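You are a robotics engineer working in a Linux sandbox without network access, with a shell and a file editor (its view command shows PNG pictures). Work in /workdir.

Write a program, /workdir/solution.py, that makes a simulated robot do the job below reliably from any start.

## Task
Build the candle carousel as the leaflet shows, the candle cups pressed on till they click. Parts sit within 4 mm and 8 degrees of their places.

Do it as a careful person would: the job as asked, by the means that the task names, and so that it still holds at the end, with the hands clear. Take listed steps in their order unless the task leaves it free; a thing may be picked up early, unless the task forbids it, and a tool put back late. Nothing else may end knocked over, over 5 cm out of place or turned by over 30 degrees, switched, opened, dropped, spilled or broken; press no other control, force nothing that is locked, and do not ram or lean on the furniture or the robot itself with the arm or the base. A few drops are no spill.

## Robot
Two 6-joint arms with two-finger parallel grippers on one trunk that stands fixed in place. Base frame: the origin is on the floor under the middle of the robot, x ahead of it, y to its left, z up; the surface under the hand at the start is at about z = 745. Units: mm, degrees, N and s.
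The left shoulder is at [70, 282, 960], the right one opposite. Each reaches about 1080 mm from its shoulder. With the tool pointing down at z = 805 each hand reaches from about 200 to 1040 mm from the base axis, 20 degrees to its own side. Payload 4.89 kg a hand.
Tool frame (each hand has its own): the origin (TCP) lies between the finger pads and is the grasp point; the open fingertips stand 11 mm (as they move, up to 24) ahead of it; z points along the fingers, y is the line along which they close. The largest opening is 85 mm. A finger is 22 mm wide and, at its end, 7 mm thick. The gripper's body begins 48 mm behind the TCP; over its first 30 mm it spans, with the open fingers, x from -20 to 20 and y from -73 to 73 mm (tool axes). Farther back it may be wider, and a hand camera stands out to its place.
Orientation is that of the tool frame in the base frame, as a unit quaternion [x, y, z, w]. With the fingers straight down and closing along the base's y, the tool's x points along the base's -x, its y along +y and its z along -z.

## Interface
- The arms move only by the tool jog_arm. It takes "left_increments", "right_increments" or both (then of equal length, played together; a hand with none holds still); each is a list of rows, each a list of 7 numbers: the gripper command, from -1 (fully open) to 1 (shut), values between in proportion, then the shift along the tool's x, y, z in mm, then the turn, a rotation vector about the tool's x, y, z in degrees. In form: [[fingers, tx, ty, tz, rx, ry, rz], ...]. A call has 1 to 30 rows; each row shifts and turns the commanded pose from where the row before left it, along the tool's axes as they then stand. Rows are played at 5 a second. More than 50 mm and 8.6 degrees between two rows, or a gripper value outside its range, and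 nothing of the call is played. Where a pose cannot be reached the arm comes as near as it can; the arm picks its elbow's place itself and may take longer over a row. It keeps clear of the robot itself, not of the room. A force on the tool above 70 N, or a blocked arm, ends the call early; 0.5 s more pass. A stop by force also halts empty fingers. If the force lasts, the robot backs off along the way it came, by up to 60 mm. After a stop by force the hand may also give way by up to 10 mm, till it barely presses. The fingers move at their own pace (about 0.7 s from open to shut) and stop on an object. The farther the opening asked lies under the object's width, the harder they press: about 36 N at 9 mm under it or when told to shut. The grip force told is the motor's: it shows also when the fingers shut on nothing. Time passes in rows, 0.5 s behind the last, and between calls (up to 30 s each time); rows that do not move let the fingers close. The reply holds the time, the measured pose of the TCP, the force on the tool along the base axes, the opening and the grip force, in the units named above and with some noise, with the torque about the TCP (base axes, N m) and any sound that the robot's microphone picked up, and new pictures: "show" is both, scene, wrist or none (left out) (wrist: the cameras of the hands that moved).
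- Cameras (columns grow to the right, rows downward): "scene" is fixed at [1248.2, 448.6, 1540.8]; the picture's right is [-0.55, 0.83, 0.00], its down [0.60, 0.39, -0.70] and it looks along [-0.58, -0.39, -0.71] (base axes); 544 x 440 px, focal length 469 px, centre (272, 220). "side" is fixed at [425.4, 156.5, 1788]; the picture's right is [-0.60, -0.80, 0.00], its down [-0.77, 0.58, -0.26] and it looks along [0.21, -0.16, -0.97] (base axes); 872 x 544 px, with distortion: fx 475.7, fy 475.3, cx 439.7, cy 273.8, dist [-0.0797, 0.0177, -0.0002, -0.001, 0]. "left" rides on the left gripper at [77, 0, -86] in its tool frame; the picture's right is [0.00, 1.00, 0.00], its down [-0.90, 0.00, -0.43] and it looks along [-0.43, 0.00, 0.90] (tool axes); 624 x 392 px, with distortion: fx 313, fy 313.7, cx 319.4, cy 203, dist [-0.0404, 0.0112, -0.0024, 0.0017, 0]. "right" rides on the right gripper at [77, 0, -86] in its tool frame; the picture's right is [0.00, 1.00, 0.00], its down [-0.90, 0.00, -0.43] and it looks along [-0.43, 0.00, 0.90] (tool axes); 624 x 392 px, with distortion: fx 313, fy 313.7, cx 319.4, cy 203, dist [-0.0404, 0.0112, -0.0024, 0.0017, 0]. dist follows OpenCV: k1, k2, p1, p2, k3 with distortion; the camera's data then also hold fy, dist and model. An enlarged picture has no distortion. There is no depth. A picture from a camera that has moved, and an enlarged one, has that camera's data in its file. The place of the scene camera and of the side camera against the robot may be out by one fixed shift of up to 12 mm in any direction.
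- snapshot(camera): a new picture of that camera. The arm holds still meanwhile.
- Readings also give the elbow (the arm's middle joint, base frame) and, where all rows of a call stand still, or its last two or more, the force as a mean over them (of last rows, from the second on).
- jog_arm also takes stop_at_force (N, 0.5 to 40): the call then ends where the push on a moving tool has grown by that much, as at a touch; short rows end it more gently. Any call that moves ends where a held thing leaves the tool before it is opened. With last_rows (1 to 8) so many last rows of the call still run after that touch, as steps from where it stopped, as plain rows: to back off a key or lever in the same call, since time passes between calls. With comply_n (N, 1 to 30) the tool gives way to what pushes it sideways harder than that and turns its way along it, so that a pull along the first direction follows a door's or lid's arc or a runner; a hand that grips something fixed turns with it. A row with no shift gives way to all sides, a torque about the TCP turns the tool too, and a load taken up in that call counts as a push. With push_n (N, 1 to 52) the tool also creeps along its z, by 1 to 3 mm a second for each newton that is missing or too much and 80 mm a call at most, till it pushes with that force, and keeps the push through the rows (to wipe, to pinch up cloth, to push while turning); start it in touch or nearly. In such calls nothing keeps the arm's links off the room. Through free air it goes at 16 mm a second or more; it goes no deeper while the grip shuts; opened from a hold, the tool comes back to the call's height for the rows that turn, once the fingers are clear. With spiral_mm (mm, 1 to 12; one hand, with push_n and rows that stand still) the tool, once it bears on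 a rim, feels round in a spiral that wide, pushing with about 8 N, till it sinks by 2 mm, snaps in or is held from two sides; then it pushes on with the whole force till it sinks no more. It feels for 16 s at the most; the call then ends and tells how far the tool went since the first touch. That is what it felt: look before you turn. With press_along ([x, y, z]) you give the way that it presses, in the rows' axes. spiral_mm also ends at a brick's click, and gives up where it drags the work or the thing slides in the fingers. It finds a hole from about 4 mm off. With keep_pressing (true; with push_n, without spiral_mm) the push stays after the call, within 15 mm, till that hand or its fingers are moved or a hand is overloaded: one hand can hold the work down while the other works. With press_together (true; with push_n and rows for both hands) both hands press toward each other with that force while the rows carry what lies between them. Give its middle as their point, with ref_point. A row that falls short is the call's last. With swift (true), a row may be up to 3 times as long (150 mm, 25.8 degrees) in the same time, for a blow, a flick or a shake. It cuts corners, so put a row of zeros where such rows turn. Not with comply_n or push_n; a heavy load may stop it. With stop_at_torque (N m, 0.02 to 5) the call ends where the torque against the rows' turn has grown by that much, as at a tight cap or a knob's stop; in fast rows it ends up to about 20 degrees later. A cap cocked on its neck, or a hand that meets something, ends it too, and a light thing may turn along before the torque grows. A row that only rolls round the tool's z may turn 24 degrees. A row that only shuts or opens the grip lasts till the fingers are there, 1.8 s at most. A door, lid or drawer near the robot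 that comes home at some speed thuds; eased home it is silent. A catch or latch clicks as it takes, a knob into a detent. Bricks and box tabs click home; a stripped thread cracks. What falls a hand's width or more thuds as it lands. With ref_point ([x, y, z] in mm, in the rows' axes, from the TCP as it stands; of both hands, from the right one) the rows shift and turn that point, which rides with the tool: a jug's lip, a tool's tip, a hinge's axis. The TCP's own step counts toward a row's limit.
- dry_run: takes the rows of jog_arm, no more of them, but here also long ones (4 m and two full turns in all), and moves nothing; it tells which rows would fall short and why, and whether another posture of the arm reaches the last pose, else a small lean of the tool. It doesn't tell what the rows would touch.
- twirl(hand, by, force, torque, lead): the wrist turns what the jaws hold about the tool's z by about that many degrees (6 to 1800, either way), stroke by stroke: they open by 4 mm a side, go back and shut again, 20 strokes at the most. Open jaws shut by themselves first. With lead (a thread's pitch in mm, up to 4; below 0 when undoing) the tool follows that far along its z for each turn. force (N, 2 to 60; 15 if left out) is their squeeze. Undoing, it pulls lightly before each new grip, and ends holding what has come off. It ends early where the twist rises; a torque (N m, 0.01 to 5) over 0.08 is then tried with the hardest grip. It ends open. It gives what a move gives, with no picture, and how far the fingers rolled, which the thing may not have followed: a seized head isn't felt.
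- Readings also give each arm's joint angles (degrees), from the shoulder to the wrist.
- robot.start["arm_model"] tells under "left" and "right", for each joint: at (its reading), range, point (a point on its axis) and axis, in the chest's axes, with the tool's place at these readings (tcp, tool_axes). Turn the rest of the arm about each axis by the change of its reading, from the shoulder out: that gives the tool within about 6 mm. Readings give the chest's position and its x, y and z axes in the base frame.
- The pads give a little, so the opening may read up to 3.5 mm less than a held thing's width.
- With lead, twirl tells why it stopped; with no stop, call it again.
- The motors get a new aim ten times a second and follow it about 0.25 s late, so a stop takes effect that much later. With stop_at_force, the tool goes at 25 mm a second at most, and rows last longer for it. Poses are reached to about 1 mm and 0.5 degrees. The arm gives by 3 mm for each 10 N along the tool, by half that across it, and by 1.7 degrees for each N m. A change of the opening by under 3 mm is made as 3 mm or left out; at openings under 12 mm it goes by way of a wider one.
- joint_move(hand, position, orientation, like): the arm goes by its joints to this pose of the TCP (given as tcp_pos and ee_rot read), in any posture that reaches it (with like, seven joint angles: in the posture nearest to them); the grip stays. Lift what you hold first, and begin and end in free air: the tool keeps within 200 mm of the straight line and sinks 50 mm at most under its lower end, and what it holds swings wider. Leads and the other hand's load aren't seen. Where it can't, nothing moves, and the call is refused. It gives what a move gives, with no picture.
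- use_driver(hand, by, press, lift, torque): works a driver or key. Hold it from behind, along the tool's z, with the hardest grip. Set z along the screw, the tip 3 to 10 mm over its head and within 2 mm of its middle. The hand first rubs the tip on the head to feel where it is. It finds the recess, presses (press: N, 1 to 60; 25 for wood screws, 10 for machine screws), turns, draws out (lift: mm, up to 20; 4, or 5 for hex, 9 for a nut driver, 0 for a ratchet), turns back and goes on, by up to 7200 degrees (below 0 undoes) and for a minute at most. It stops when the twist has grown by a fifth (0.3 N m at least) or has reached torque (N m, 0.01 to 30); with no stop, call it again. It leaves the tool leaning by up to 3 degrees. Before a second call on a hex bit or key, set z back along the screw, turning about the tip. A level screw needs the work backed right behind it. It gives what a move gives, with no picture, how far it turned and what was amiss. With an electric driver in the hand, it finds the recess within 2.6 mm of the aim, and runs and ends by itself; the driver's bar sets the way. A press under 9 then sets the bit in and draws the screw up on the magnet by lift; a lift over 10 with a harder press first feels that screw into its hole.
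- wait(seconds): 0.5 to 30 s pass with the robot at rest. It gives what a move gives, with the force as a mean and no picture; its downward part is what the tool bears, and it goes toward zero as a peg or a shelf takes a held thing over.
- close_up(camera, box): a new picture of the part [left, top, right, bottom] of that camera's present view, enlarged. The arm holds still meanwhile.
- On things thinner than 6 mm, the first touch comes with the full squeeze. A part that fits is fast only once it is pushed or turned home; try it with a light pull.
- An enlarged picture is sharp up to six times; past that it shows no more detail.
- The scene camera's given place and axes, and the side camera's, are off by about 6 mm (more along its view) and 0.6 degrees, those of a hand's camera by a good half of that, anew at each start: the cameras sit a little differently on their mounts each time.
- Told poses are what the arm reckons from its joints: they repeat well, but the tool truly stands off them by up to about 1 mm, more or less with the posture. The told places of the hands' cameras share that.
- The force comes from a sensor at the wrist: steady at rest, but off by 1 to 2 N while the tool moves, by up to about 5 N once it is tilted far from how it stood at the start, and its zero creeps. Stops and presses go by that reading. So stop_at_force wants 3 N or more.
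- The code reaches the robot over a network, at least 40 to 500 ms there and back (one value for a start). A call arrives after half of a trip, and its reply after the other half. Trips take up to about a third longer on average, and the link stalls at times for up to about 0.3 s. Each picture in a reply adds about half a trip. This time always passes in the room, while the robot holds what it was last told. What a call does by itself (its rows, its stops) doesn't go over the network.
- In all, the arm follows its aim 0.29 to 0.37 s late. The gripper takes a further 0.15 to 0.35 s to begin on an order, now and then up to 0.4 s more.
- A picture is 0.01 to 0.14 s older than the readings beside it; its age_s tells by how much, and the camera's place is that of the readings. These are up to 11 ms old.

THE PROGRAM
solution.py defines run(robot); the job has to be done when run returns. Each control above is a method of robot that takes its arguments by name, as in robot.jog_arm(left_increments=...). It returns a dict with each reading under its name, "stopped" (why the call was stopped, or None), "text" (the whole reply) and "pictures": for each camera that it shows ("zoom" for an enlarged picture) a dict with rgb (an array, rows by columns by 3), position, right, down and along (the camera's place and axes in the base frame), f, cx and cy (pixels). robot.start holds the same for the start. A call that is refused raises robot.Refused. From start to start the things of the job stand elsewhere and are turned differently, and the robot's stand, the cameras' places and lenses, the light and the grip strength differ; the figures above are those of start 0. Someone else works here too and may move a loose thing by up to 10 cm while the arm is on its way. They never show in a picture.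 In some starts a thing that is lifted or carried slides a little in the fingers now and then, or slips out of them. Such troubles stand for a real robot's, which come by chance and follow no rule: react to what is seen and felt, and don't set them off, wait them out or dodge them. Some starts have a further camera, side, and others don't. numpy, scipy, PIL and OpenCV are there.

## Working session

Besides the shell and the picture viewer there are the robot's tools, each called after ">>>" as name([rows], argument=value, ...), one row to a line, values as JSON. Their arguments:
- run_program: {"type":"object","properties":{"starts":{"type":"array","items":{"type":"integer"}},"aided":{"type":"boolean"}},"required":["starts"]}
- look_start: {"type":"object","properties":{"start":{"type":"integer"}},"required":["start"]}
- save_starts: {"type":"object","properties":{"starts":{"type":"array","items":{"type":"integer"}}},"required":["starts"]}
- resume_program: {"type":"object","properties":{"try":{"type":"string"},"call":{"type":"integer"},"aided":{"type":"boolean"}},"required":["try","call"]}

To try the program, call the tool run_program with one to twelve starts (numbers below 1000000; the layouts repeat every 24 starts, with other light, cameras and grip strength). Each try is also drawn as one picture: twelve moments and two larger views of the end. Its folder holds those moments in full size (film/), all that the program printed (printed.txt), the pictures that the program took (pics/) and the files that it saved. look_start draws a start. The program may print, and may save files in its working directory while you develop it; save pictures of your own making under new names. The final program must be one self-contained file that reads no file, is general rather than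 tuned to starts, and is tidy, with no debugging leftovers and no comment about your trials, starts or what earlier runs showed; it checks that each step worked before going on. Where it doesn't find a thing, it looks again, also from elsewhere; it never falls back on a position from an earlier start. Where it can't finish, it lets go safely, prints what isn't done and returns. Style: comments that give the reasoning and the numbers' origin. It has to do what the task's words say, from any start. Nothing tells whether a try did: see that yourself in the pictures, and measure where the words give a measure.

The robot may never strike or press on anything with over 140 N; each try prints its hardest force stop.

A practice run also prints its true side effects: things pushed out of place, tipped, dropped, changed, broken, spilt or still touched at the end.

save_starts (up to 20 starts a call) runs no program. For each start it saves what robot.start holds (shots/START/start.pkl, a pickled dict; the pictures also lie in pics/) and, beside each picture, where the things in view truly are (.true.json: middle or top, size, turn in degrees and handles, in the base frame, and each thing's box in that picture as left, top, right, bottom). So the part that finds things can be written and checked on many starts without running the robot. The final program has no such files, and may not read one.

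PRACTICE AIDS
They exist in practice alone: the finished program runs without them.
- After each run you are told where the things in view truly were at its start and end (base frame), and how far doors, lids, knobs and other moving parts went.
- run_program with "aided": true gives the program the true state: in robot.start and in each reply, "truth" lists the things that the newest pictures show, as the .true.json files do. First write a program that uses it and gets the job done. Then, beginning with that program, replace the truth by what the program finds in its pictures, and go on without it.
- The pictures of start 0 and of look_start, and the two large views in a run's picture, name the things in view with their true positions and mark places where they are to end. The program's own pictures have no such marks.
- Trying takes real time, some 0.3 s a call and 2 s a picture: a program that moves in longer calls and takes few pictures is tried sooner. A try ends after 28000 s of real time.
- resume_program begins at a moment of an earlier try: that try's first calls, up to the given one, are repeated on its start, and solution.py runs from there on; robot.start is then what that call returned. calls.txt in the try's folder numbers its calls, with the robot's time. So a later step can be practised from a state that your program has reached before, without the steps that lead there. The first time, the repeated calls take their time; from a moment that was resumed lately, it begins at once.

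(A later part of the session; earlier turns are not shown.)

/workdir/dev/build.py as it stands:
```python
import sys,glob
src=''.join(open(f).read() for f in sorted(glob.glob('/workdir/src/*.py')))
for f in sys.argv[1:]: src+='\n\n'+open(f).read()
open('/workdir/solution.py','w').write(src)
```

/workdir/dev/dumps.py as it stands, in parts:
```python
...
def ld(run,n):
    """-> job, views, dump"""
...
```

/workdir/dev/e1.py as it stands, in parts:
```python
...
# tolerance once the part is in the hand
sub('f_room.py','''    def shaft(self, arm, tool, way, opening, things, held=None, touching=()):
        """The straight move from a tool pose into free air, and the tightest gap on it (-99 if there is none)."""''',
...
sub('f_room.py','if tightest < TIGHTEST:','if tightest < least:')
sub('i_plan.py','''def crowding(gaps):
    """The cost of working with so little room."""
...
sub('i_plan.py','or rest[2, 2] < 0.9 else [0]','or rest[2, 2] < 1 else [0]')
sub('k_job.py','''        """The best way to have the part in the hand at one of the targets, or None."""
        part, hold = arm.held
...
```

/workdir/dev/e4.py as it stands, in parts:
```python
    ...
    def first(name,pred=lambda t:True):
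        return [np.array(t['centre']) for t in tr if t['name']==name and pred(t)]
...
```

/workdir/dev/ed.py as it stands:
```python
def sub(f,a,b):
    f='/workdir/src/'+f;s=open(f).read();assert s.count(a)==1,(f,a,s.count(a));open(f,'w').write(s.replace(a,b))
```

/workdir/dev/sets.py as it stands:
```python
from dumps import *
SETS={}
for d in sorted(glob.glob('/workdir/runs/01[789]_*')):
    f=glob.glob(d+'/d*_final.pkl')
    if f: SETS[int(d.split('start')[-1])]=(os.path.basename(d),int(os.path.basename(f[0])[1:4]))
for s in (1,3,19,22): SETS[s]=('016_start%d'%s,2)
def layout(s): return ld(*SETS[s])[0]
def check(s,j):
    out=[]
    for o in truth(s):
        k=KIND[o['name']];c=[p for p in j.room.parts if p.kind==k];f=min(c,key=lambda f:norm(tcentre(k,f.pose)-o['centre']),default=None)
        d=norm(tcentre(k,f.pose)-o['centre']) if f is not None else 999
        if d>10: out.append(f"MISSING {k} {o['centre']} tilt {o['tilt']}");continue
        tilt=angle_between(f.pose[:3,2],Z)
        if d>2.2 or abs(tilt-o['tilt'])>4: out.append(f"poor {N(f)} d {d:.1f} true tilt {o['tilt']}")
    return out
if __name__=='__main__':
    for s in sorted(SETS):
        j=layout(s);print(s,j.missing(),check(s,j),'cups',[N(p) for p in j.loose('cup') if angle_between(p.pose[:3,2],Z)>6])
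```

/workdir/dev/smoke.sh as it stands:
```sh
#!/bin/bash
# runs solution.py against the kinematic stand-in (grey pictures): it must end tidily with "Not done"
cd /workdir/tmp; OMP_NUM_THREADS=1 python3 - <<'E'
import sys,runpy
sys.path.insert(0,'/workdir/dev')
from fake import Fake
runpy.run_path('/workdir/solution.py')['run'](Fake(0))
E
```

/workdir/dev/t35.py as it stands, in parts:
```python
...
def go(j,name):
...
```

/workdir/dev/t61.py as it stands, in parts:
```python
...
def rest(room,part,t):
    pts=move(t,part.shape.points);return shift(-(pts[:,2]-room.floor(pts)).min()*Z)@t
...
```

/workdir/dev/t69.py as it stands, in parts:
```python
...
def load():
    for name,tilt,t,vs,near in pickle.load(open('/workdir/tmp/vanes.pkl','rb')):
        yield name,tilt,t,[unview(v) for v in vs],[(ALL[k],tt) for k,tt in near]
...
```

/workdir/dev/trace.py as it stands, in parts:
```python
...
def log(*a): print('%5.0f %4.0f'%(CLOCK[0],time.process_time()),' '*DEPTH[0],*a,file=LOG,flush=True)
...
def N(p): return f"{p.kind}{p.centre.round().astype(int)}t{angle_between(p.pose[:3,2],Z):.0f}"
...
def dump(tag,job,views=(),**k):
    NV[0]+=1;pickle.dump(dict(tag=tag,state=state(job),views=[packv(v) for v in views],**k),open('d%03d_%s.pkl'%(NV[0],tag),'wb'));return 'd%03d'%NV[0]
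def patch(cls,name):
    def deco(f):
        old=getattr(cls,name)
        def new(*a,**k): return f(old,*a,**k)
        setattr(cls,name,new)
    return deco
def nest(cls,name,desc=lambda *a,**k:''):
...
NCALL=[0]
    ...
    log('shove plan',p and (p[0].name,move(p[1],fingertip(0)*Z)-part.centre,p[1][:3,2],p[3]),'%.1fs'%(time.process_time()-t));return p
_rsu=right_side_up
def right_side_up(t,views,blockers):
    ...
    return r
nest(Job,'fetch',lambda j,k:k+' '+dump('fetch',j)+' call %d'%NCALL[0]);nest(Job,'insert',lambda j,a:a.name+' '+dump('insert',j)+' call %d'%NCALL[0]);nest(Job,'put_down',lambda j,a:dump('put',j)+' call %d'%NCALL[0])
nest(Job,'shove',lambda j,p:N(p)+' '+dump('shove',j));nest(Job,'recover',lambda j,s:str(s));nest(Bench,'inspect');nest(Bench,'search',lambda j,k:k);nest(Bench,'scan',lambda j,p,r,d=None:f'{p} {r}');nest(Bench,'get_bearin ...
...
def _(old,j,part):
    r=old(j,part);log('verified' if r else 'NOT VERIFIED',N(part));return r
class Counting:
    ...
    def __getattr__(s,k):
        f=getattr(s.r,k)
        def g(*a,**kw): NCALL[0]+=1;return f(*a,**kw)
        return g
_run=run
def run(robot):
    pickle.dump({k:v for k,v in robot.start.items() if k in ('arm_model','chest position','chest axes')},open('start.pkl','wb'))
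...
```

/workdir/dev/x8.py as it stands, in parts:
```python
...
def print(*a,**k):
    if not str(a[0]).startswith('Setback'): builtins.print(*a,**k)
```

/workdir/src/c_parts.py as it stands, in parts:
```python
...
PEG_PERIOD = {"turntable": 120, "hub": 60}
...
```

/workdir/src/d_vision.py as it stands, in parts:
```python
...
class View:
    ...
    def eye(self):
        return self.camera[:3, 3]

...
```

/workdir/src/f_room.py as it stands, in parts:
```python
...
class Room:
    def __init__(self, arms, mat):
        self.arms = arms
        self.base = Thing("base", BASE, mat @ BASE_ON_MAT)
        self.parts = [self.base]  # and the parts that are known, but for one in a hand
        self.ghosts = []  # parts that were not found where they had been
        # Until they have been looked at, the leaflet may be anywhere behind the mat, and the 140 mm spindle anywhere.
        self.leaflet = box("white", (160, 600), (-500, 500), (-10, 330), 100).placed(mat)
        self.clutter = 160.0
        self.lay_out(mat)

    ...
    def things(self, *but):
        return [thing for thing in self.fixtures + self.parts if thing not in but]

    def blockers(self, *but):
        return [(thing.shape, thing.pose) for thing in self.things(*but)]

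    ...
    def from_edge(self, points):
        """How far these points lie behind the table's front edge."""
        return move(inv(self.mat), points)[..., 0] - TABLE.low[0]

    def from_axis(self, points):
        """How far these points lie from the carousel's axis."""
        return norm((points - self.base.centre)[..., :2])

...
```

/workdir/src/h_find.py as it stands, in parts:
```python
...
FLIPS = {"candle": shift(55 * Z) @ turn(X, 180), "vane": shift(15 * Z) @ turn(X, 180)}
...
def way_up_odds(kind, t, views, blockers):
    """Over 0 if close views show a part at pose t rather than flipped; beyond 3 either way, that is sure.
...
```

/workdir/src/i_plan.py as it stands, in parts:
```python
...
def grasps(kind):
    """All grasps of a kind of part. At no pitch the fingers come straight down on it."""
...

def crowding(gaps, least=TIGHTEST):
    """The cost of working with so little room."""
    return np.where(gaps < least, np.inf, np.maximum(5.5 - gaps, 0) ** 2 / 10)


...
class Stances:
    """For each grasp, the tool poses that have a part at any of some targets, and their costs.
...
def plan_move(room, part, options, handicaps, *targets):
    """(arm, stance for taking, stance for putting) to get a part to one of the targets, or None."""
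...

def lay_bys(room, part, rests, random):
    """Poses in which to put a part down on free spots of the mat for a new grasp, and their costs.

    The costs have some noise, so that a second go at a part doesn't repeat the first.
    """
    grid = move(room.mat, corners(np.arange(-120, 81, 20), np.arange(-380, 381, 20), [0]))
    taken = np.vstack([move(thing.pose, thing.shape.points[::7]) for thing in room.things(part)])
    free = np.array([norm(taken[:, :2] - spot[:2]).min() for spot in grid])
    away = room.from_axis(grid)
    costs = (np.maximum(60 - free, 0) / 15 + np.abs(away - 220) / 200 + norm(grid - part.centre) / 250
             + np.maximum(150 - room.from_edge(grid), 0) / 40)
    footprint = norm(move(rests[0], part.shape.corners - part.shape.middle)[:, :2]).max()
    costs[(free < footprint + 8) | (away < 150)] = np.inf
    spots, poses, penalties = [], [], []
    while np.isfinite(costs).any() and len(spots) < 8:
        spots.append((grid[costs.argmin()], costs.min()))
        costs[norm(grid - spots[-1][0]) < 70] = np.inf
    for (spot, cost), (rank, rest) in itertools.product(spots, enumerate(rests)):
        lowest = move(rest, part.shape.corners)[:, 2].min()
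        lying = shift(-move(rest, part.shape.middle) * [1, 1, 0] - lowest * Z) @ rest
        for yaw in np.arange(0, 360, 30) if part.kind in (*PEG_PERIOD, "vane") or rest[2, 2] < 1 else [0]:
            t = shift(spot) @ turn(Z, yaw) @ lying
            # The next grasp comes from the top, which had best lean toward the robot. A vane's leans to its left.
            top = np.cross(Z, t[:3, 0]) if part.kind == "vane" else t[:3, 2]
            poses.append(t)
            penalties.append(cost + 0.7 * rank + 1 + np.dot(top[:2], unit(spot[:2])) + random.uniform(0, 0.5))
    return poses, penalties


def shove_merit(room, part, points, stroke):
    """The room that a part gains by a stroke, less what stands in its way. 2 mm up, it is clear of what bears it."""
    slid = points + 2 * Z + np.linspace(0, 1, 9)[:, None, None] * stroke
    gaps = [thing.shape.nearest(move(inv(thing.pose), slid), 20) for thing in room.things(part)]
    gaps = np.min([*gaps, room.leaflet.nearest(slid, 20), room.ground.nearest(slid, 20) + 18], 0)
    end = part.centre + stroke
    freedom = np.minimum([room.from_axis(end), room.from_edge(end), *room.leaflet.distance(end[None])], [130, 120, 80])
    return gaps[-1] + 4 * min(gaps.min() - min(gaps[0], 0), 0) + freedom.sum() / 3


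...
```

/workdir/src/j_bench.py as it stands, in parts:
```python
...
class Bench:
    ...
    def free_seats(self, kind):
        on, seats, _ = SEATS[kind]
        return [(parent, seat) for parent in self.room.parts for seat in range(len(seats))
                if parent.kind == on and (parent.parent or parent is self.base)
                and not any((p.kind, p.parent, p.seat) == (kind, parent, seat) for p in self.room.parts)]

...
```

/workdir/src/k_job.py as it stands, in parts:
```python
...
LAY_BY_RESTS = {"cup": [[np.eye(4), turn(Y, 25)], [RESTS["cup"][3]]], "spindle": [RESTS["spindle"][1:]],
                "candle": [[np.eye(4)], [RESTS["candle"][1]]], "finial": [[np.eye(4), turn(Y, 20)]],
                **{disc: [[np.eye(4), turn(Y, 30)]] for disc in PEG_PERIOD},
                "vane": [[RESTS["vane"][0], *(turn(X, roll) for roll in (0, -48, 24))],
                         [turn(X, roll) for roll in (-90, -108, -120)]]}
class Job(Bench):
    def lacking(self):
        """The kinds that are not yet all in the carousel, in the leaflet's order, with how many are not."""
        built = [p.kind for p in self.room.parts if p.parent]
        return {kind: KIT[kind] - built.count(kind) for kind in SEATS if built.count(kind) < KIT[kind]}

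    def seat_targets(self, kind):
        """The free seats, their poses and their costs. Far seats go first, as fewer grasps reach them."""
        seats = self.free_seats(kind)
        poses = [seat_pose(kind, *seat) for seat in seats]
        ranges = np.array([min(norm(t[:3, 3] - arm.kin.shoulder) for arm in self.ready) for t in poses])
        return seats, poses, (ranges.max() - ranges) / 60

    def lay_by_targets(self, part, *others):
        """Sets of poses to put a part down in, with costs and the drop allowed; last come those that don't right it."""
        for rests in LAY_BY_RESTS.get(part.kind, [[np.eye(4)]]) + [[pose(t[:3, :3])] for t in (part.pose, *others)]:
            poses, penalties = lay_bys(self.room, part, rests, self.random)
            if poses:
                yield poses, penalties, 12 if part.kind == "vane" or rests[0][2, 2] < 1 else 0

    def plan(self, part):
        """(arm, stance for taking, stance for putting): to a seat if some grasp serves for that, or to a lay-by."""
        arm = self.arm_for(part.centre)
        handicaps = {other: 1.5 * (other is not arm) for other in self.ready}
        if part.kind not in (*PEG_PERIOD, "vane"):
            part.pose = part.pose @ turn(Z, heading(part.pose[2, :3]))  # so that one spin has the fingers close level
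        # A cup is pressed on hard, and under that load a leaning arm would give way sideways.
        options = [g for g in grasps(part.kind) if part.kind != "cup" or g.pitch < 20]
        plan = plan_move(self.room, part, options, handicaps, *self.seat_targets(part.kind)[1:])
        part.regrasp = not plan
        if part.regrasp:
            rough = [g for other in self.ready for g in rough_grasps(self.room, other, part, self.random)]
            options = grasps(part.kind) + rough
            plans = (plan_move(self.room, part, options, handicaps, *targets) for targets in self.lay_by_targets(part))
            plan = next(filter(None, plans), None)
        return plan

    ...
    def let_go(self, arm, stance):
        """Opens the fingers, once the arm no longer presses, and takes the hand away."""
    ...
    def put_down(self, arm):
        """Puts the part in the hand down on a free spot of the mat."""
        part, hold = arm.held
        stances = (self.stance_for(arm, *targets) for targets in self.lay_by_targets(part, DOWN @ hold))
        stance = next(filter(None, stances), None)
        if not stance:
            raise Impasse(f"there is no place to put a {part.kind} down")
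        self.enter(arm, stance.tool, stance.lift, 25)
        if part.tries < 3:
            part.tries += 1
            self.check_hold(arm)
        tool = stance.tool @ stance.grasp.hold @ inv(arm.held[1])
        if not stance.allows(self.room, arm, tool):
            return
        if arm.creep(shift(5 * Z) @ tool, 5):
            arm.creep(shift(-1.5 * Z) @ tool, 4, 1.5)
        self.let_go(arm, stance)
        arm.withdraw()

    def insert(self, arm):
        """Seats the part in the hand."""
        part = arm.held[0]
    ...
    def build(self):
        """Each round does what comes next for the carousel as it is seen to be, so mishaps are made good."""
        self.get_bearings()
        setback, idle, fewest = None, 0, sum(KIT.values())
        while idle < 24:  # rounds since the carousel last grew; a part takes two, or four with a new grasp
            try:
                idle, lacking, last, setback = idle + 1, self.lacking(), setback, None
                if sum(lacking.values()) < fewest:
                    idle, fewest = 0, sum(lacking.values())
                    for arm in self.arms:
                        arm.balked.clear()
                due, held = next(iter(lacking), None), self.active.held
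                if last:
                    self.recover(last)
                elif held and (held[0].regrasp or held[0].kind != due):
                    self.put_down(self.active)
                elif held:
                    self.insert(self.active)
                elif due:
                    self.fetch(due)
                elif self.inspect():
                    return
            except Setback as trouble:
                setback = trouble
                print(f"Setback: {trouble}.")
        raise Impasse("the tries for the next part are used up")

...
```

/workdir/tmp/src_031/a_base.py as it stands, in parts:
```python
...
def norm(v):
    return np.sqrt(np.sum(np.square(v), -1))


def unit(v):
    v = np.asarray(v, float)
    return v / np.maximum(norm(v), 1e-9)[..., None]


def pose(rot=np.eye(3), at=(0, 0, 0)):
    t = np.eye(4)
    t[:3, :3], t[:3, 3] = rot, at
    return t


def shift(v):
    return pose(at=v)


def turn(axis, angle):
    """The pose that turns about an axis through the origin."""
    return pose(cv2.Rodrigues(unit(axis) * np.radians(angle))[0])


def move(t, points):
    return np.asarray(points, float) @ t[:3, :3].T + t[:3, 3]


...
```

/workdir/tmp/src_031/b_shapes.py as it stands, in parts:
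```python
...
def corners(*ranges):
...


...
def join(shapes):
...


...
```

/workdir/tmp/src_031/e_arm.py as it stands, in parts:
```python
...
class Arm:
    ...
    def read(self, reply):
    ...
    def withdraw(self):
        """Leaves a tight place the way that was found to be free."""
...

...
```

```bash
cd /workdir/dev; cat > /tmp/e3.py <<'E'
from ed import sub
s=open('/workdir/src/i_plan.py').read()
a=s.index('def lay_bys(');b=s.index('def shove_merit(')
sub('i_plan.py',s[a:b],'''def free_spots(room, part, rest):
    """Up to eight spots on the mat with room for a part that rests in this way, each with its cost."""
    grid = move(room.mat, corners(np.arange(-120, 81, 20), np.arange(-380, 381, 20), [0]))
    taken = np.vstack([move(thing.pose, thing.shape.points[::7]) for thing in room.things(part)])
    free = np.array([norm(taken[:, :2] - spot[:2]).min() for spot in grid])
    away = room.from_axis(grid)
    costs = (np.maximum(60 - free, 0) / 15 + np.abs(away - 220) / 200 + norm(grid - part.centre) / 250
             + np.maximum(150 - room.from_edge(grid), 0) / 40 + 2 * sum(norm(grid - spot) < 60 for spot in room.tried))
    footprint = norm(move(rest, part.shape.corners - part.shape.middle)[:, :2]).max()
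    costs[(free < footprint + 8) | (away < 150)] = np.inf
    spots = []
    while np.isfinite(costs).any() and len(spots) < 8:
        spots.append((grid[costs.argmin()], costs.min()))
        costs[norm(grid - spots[-1][0]) < 70] = np.inf
    return spots


def lay_bys(part, rest, spots):
    """For each spot, the poses of a part that rests on it in this way, turned to every side if that matters."""
    lowest = move(rest, part.shape.corners)[:, 2].min()
    lying = shift(-move(rest, part.shape.middle) * [1, 1, 0] - lowest * Z) @ rest
    yaws = np.arange(0, 360, 30) if part.kind in (*PEG_PERIOD, "vane") or rest[2, 2] < 1 else [0]
    return np.array([[shift(spot) @ turn(Z, yaw) @ lying for yaw in yaws] for spot in spots])


''')
sub('f_room.py','''        self.ghosts = []  # parts that were not found where they had been
''','''        self.ghosts = []  # parts that were not found where they had been
        self.tried = []  # where parts have been put down since the carousel last grew
''')
s=open('/workdir/src/k_job.py').read()
a=s.index('    def lay_by_targets(');b=s.index('    def plan(')
sub('k_job.py',s[a:b],'''    def onward_costs(self, part, poses):
        """By quick tests alone, how much dearer than the best it is to get to a seat from each pose; 6 at most."""
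        options, best = seating_grasps(part.kind), np.full(len(poses), 99.0)
        for arm in self.ready if self.free_seats(part.kind) else ():
            puts = Stances(self.room, arm, part, options, *self.seat_targets(part.kind)[1:]).totals.min(1)
            puts += [grasp.cost for grasp in options]
            some = np.flatnonzero(np.isfinite(puts))
            if len(some):
                costs = Stances(self.room, arm, part, [options[g] for g in some], poses).totals + puts[some, None]
                best = np.minimum(best, costs.min(0).reshape(len(poses), -1).min(1))
        return np.minimum(best - best.min(), 6)

    def lay_by_targets(self, part, *others):
        """Sets of poses to put a part down in, with costs and the drop allowed; last come those that don't right it.

        The costs have some noise, so that a second go at a part doesn't repeat the first.
        """
        for rests in LAY_BY_RESTS.get(part.kind, [[np.eye(4)]]) + [[pose(t[:3, :3])] for t in (part.pose, *others)]:
            spots = free_spots(self.room, part, rests[0])
            if not spots:
                continue
            places, costs = (np.array(column) for column in zip(*spots))
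            settled = lay_bys(part, rests[0], places)
            # The next grasp comes from the top, which had best lean toward the robot. A vane's leans to its left.
            tops = np.cross(Z, settled[..., :3, 0]) if part.kind == "vane" else settled[..., :3, 2]
            costs = costs[:, None] + 1 + np.sum(tops * unit(places * [1, 1, 0])[:, None], -1)
            costs += self.onward_costs(part, settled.reshape(-1, 4, 4)).reshape(costs.shape)
            sets = [lay_bys(part, rest, places) for rest in rests]
            penalties = [(costs + 0.7 * rank + self.random.uniform(0, 0.5, poses.shape[:2])).ravel()
                         for rank, poses in enumerate(sets)]
            drop = 12 if part.kind == "vane" or rests[0][2, 2] < 1 else 0
            yield [t for poses in sets for t in poses.reshape(-1, 4, 4)], np.concatenate(penalties), drop

''')
sub('k_job.py','''        # A cup is pressed on hard, and under that load a leaning arm would give way sideways.
        options = [g for g in grasps(part.kind) if part.kind != "cup" or g.pitch < 20]
        plan = plan_move(self.room, part, options, handicaps, *self.seat_targets(part.kind)[1:])
''','''        plan = plan_move(self.room, part, seating_grasps(part.kind), handicaps, *self.seat_targets(part.kind)[1:])
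''')
sub('i_plan.py','''def crowding(''','''def seating_grasps(kind):
    """A cup is pressed on hard, and under that load a leaning arm would give way sideways."""
    return [grasp for grasp in grasps(kind) if kind != "cup" or grasp.pitch < 20]


def crowding(''')
sub('k_job.py','''        self.let_go(arm, stance)
        arm.withdraw()

''','''        self.let_go(arm, stance)
        self.room.tried.append(part.centre)
        arm.withdraw()

''')
sub('k_job.py','''                    idle, fewest = 0, sum(lacking.values())
''','''                    idle, fewest = 0, sum(lacking.values())
                    self.room.tried.clear()
''')
E
PYTHONPATH=.:$PYTHONPATH python3 /tmp/e3.py; export OMP_NUM_THREADS=1 OPENBLAS_NUM_THREADS=1; cat t35.py
```

```text
# kinematic dry run of the whole build, with perfect sight
from sets import *
import lib
TR=[];EV=[];WHAT=['']
def jog(s,path,opening=None,**o):
    if opening is not None:
        s.asked=opening
        s.opening=opening if opening>0 or not getattr(s,'next_w',0) else s.next_w
    if s.held:
        pts=np.array([t[:3,3] for t in [s.aim,*path]])
        for a,b in zip(pts,pts[1:]): TR.append((*(a+b)/2,norm(b-a),WHAT[0]))
    s.rows=getattr(s,'rows',0)+len(path)
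    s.at=s.aim=path[-1];return True
Arm.jog=jog
Arm.look=lambda s,p=None:None
lib.fit=lambda shape,g,*a,**k:g
lib.visible_edges=lambda *a,**k:([],[])
Bench.review=lambda *a,**k:None
Bench.follow=lambda *a,**k:True
Job.check_hold=lambda *a,**k:None
def ver(j,part):
    parent=part.parent;points = part.outline(12) if parent is j.base else np.vstack([part.outline(), parent.outline()])
    v=j.views_of(j.arm_for(part.centre),points,2,[part,parent])
    if len(v)<2: EV.append('verify views %d %s'%(len(v),part.kind))
    return True
Bench.verify=ver
Bench.inspect=lambda j:True
Bench.get_bearings=lambda j:None
def ph(j,arm,home,depth): arm.go(home@inv(arm.held[1]));return True
Job.push_home=ph
_pick=Job.pick
def pick(j,arm,part,st):
    WHAT[0]='lift';arm.next_w=st.grasp.width
    try: _pick(j,arm,part,st)
    finally: arm.next_w=0
Job.pick=pick
_ins=Job.insert
def ins(j,a): WHAT[0]='insert';return _ins(j,a)
Job.insert=ins
_put=Job.put_down
def put(j,arm):
    WHAT[0]='put';part=arm.held[0];was=move(inv(j.room.mat),arm.at[:3,3]);_put(j,arm);room=j.room
    if arm.held: return
    t=part.pose;kind=part.kind
    EV.append('put %s %s->%s'%(kind,was[:2].round(),move(inv(room.mat),part.centre)[:2].round()))
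    rest=None
    if kind=='vane':
        roll=np.degrees(np.arctan2(t[2,1],t[2,2]));rest=RESTS['vane'][0] if -55<roll<45 else turn(Y,-9)@turn(X,90*np.sign(roll)) if -125<roll<115 else RESTS['vane'][0]@turn(X,180)
        rest=turn(Z,heading(t[:3,0]))@rest
    elif t[2,2]>0.85: rest=np.eye(4)
    if rest is not None: c=part.centre;part.pose=shift(c-move(rest,part.shape.middle))@rest
    part.pose=shift((room.mat[2,3]-move(part.pose,part.shape.corners)[:,2].min())*Z)@part.pose
Job.put_down=put
_vo=Bench.views_of
def vo(j,arm,points,count,*a,**k):
    r=_vo(j,arm,points,count,*a,**k)
    if len(r)<min(count,2): EV.append('views %d/%d held %s'%(len(r),count,arm.held and arm.held[0].kind))
    return r
Bench.views_of=vo
def go(j,name):
    TR.clear();EV.clear();t0=time.time();room=j.room;j.active=j.ready[0];j.active.out=True
    for a in j.arms:
        t=heading(room.mat[:3,3]-a.kin.shoulder)*.3;a.rest=a.at=a.aim=shift(a.kin.shoulder*[1,1,0]+ring(370,t,1080))@leaning(0,0,t);a.force=np.zeros(3);a.way_out=None
    lib.print=lambda *a:EV.append(' '.join(map(str,a)))
    try: j.build();j.finish()
    except Impasse as e: EV.append('IMPASSE %s %s'%(e,j.lacking()))
    P_=np.array([r[:4] for r in TR]);w=np.array([r[4] for r in TR]);L=move(inv(room.mat),P_[:,:3]);d=L[:,0]+195
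    risk=np.exp(-np.maximum(d,0)/(10+.25*L[:,2]))*P_[:,3]
    print(name,'loaded %.0f mm, risk %.0f (%s), min edge %.0f, rows %d, %.0fs'%(P_[:,3].sum(),risk.sum(),' '.join('%s %.0f'%(k,risk[w==k].sum()) for k in ('lift','insert','put')),d[w!='lift'].min(),sum(getattr(a,'rows',0) for a in j.arms),time.time()-t0),'|',' ; '.join(EV));sys.stdout.flush()
if __name__=='__main__':
    for s in map(int,sys.argv[1:]): go(layout(s),s)
```

```bash
cd /workdir/dev; export OMP_NUM_THREADS=1 OPENBLAS_NUM_THREADS=1; python3 - <<'E'
s=open('t35.py').read()
s=s.replace("Bench.review=lambda *a,**k:None\n","Bench.review=lambda *a,**k:None\nlib.right_way_up=lambda k,t,*a:t\nlib.way_up_odds=lambda k,t,v,b:9\n")
s=s.replace("    if rest is not None: c=","    if kind=='vane': EV.append('roll %.0f'%roll)\n    if rest is not None: c=")
open('t35.py','w').write(s)
E
(python3 t35.py 0 2 4 6 11 13 > /tmp/a1 2>&1 &  python3 t35.py 23 15 17 18 20 14 > /tmp/a2 2>&1; wait); cat /tmp/a1 /tmp/a2 | cut -c1-900
```

```text
0 loaded 13135 mm, risk 398 (lift 54 insert 329 put 15), min edge 84, rows 2684, 79s | put cup [-85. 357.]->[-20. 300.] ; put vane [ 166. -137.]->[ -40. -220.] ; roll 154 ; put vane [ -65. -221.]->[-100. -100.] ; roll -120
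2 loaded 13253 mm, risk 369 (lift 23 insert 341 put 5), min edge 86, rows 2605, 69s | put vane [ 40. 151.]->[-20. 320.] ; roll 0 ; put vane [138. 254.]->[-20. 320.] ; roll 0
4 loaded 14970 mm, risk 446 (lift 40 insert 401 put 5), min edge 90, rows 2827, 71s | put cup [172. 293.]->[-20. 300.] ; put cup [-35. 300.]->[-80. 280.] ; put vane [ 72. 371.]->[-40. 320.] ; roll -27
6 loaded 15403 mm, risk 336 (lift 34 insert 299 put 3), min edge 104, rows 2444, 52s | put vane [ 176. -255.]->[ -40. -220.] ; roll -27
11 loaded 12778 mm, risk 415 (lift 67 insert 324 put 25), min edge 77, rows 2525, 67s | put cup [-90. -90.]->[ -40. -220.] ; put vane [-23. 418.]->[-100.  280.] ; roll -48
13 loaded 12715 mm, risk 344 (lift 39 insert 303 put 3), min edge 106, rows 2518, 52s | put vane [ 149. -196.]->[ -40. -200.] ; roll -48
23 loaded 12555 mm, risk 306 (lift 24 insert 281 put 1), min edge 105, rows 2646, 67s | put candle [172. 244.]->[-40. 320.] ; put vane [174. 335.]->[-20. 320.] ; roll -27
15 loaded 13412 mm, risk 361 (lift 32 insert 322 put 6), min edge 84, rows 2803, 91s | put tree [ 190. -255.]->[ -40. -240.] ; put tree [ -41. -240.]->[ -80. -180.] ; put vane [  77. -376.]->[  60. -360.] ; roll -27 ; put vane [-71. 203.]->[-40. 320.] ; roll -48
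17 loaded 12667 mm, risk 388 (lift 54 insert 330 put 4), min edge 69, rows 2335, 53s | put vane [-83. 108.]->[-120.  180.] ; roll -27
18 loaded 13762 mm, risk 426 (lift 77 insert 337 put 13), min edge 81, rows 2845, 69s | put vane [ 170. -281.]->[ -20. -260.] ; roll 24 ; put vane [ 66. 127.]->[-20. 320.] ; roll -27 ; put vane [179. 291.]->[-100.  160.] ; roll -48
20 loaded 13359 mm, risk 349 (lift 27 insert 316 put 6), min edge 94, rows 2761, 96s | put tree [ -30. -454.]->[ -20. -240.] ; put tree [ -22. -240.]->[  20. -380.] ; put candle [173. -40.]->[ -20. -220.]
14 loaded 12691 mm, risk 316 (lift 36 insert 279 put 1), min edge 85, rows 2647, 92s | put tree [172. -54.]->[ -60. -200.] ; put finial [ 174. -276.]->[  80. -360.]
```

```bash
cd /workdir/dev; export OMP_NUM_THREADS=1 OPENBLAS_NUM_THREADS=1; cat > t76.py <<'E'
from t35 import *
from dumps import ld
for a in sys.argv[1:]:
    r,n=a.split(':');j,v,D=ld(r,int(n));go(j,a)
E
grep -l "NO PLAN vane" ../runs/0{26,27,28,29,30,31}_*/log.txt | while read f; do n=$(grep -c "NO PLAN vane" $f); if [ $n -ge 3 ]; then echo $f $n $(grep "> fetch vane" $f | head -1 | awk '{print $6}'); fi; done
```

```text
../runs/026_start303/log.txt 7 d068
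../runs/026_start309/log.txt 3 d073
../runs/027_start289/log.txt 4 d063
../runs/027_start290/log.txt 5 d062
../runs/029_start316/log.txt 9 d082
../runs/029_start323/log.txt 4 d067
../runs/029_start330/log.txt 3 d063
../runs/030_start313/log.txt 4 d070
../runs/030_start314/log.txt 4 d062
../runs/030_start315/log.txt 3 d072
../runs/031_start1365/log.txt 3 d070grep: ../runs/028_*/log.txt: No such file or directory
```

```bash
cd /workdir/dev; export OMP_NUM_THREADS=1 OPENBLAS_NUM_THREADS=1; (python3 t76.py 026_start303:68 027_start290:62 029_start316:111 029_start316:116 029_start316:82 > /tmp/a1 2>&1 &  python3 t76.py 027_start289:63 029_start323:67 030_start313:70 030_start314:62 030_start314:92 > /tmp/a2 2>&1; wait); cat /tmp/a1 /tmp/a2 | cut -c1-900
```

```text
026_start303:68 loaded 5154 mm, risk 157 (lift 7 insert 148 put 3), min edge 132, rows 1240, 39s | put vane [-64. 217.]->[-20. 320.] ; roll 24 ; put vane [ 34. 416.]->[-20. 320.] ; roll -27 ; put vane [  72. -360.]->[ -20. -260.] ; roll -27
027_start290:62 loaded 4790 mm, risk 121 (lift 1 insert 115 put 5), min edge 165, rows 1207, 47s | put vane [ 43. 155.]->[-20. 320.] ; roll -0 ; put vane [139. 254.]->[-20. 320.] ; roll 0
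029_start316:111 loaded 1685 mm, risk 50 (lift 1 insert 49 put 0), min edge 130, rows 387, 15s | put vane [ 74. 374.]->[-20. 320.] ; roll -27
029_start316:116 loaded 1661 mm, risk 50 (lift 1 insert 49 put 0), min edge 130, rows 386, 16s | put vane [ 69. 331.]->[-20. 320.] ; roll -27
029_start316:82 loaded 5084 mm, risk 140 (lift 2 insert 128 put 10), min edge 130, rows 1171, 33s | put vane [  21. -395.]->[ -40. -220.] ; roll -27 ; put vane [ 73. 374.]->[-20. 320.] ; roll -27
027_start289:63 loaded 5125 mm, risk 153 (lift 2 insert 151 put 1), min edge 135, rows 1130, 35s | put vane [158. 252.]->[-20. 320.] ; roll -27 ; put vane [  73. -171.]->[ -40. -220.] ; roll -48
029_start323:67 loaded 4717 mm, risk 173 (lift 10 insert 160 put 3), min edge 86, rows 1108, 32s | put vane [-24. 405.]->[-40. 320.] ; roll 24 ; put vane [ 100. -214.]->[ -40. -220.] ; roll -27
030_start313:70 loaded 5099 mm, risk 151 (lift 2 insert 148 put 1), min edge 137, rows 1177, 32s | put vane [162. 254.]->[-20. 320.] ; roll -27 ; put vane [  73. -172.]->[ -40. -220.] ; roll -48
030_start314:62 loaded 5164 mm, risk 148 (lift 1 insert 142 put 5), min edge 166, rows 1181, 47s | put vane [ 43. 149.]->[-20. 320.] ; roll -27 ; put vane [140. 254.]->[-20. 320.] ; roll 0
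030_start314:92 loaded 1486 mm, risk 33 (lift 0 insert 32 put 0), min edge 180, rows 375, 18s | put vane [140. 254.]->[-20. 320.] ; roll -27
```

```bash
cd /workdir/dev; export OMP_NUM_THREADS=1 OPENBLAS_NUM_THREADS=1; python3 - <<'E'
s=open('trace.py').read()
a=s.index('_rsu=right_side_up');b=s.index("nest(Job,'fetch'")
s=s[:a]+'''@patch(Bench,'with_side_views')
def _(old,j,part,views):
    r=old(j,part,views)
    if part.kind in FLIPS:
        b=j.room.blockers(part);log('odds',N(part),'%.1f'%way_up_odds(part.kind,part.pose,views,b),'-> %.1f (%d more)'%(way_up_odds(part.kind,part.pose,r,b),len(r)-len(views)) if len(r)>len(views) else '',true_of(part),dump('side',j,r,thing=j.room.parts.index(part)) if len(r)>len(views) else '')
    return r
TRUTH=[[]]
def true_of(part):
    c=[o for o in TRUTH[0] if part.kind in o['name'] and 'centre' in o and norm(np.array(o['centre'])-part.centre)<20]
    return ' '.join('TRUE %s tilt %s'%(o['centre'],o.get('tilt')) for o in c)
'''+s[b:]
s=s.replace("def g(*a,**kw): NCALL[0]+=1;return f(*a,**kw)","def g(*a,**kw):\n            NCALL[0]+=1;r=f(*a,**kw)\n            if r.get('truth'): TRUTH[0]=r['truth']\n            return r")
s=s.replace("log('verified' if r else 'NOT VERIFIED',N(part))","log('verified' if r else 'NOT VERIFIED',N(part),true_of(part))")
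open('trace.py','w').write(s)
E
cd ..; python3 - <<'E'
import json,glob
f=glob.glob('/workdir/shots/0/pics/*.true.json')[0];d=json.load(open(f));print(type(d),json.dumps(d)[:600])
E
awk 'length>120{print FILENAME": "FNR}' src/*.py; python3 dev/build.py dev/trace.py; dev/smoke.sh | tail -2; cat dev/an.sh; cp -r src tmp/src_032
```

```text
<class 'dict'> {"time_s": 0.0, "things": [{"name": "chime candle", "centre": [674.0, 168.0, 782.0], "size": [14.0, 14.0, 56.0], "yaw": 9.0, "tilt": 0, "foot_top_z": [754.0, 810.0], "box": [360, 307, 370, 317]}, {"name": "chime candle", "centre": [900.0, 334.0, 782.0], "size": [14.0, 14.0, 56.0], "yaw": -55.0, "tilt": 0, "foot_top_z": [754.0, 810.0], "box": [239, 269, 253, 281]}, {"name": "chime candle", "centre": [683.0, 40.0, 782.0], "size": [14.0, 14.0, 56.0], "yaw": -28.0, "tilt": 0, "foot_top_z": [754.0, 810.0], "box": [407, 269, 414, 280]}, {"name": "spindle", "centre": [766.0, -144.0, 824.0], "size": [
Not done, as no hand camera gets a clear view of the base. Not in the carousel: 3 x cup, 1 x spindle, 1 x turntable, 3 x tree, 3 x candle, 1 x hub, 6 x vane, 1 x finial.
#!/bin/bash
# anomalies of a run
for d in /workdir/runs/$1_start*; do echo "=== $d"; grep -E '!!|no route|NOT VERIFIED|views [0-9]|TEXT|put_down|follow (base|cup|turntable|hub) False|sits .* False|search|Traceback|Error' $d/log.txt | grep -v "snap\|click" | cut -c1-${2:-150} | head -${3:-24}; tail -1 $d/log.txt; done
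```

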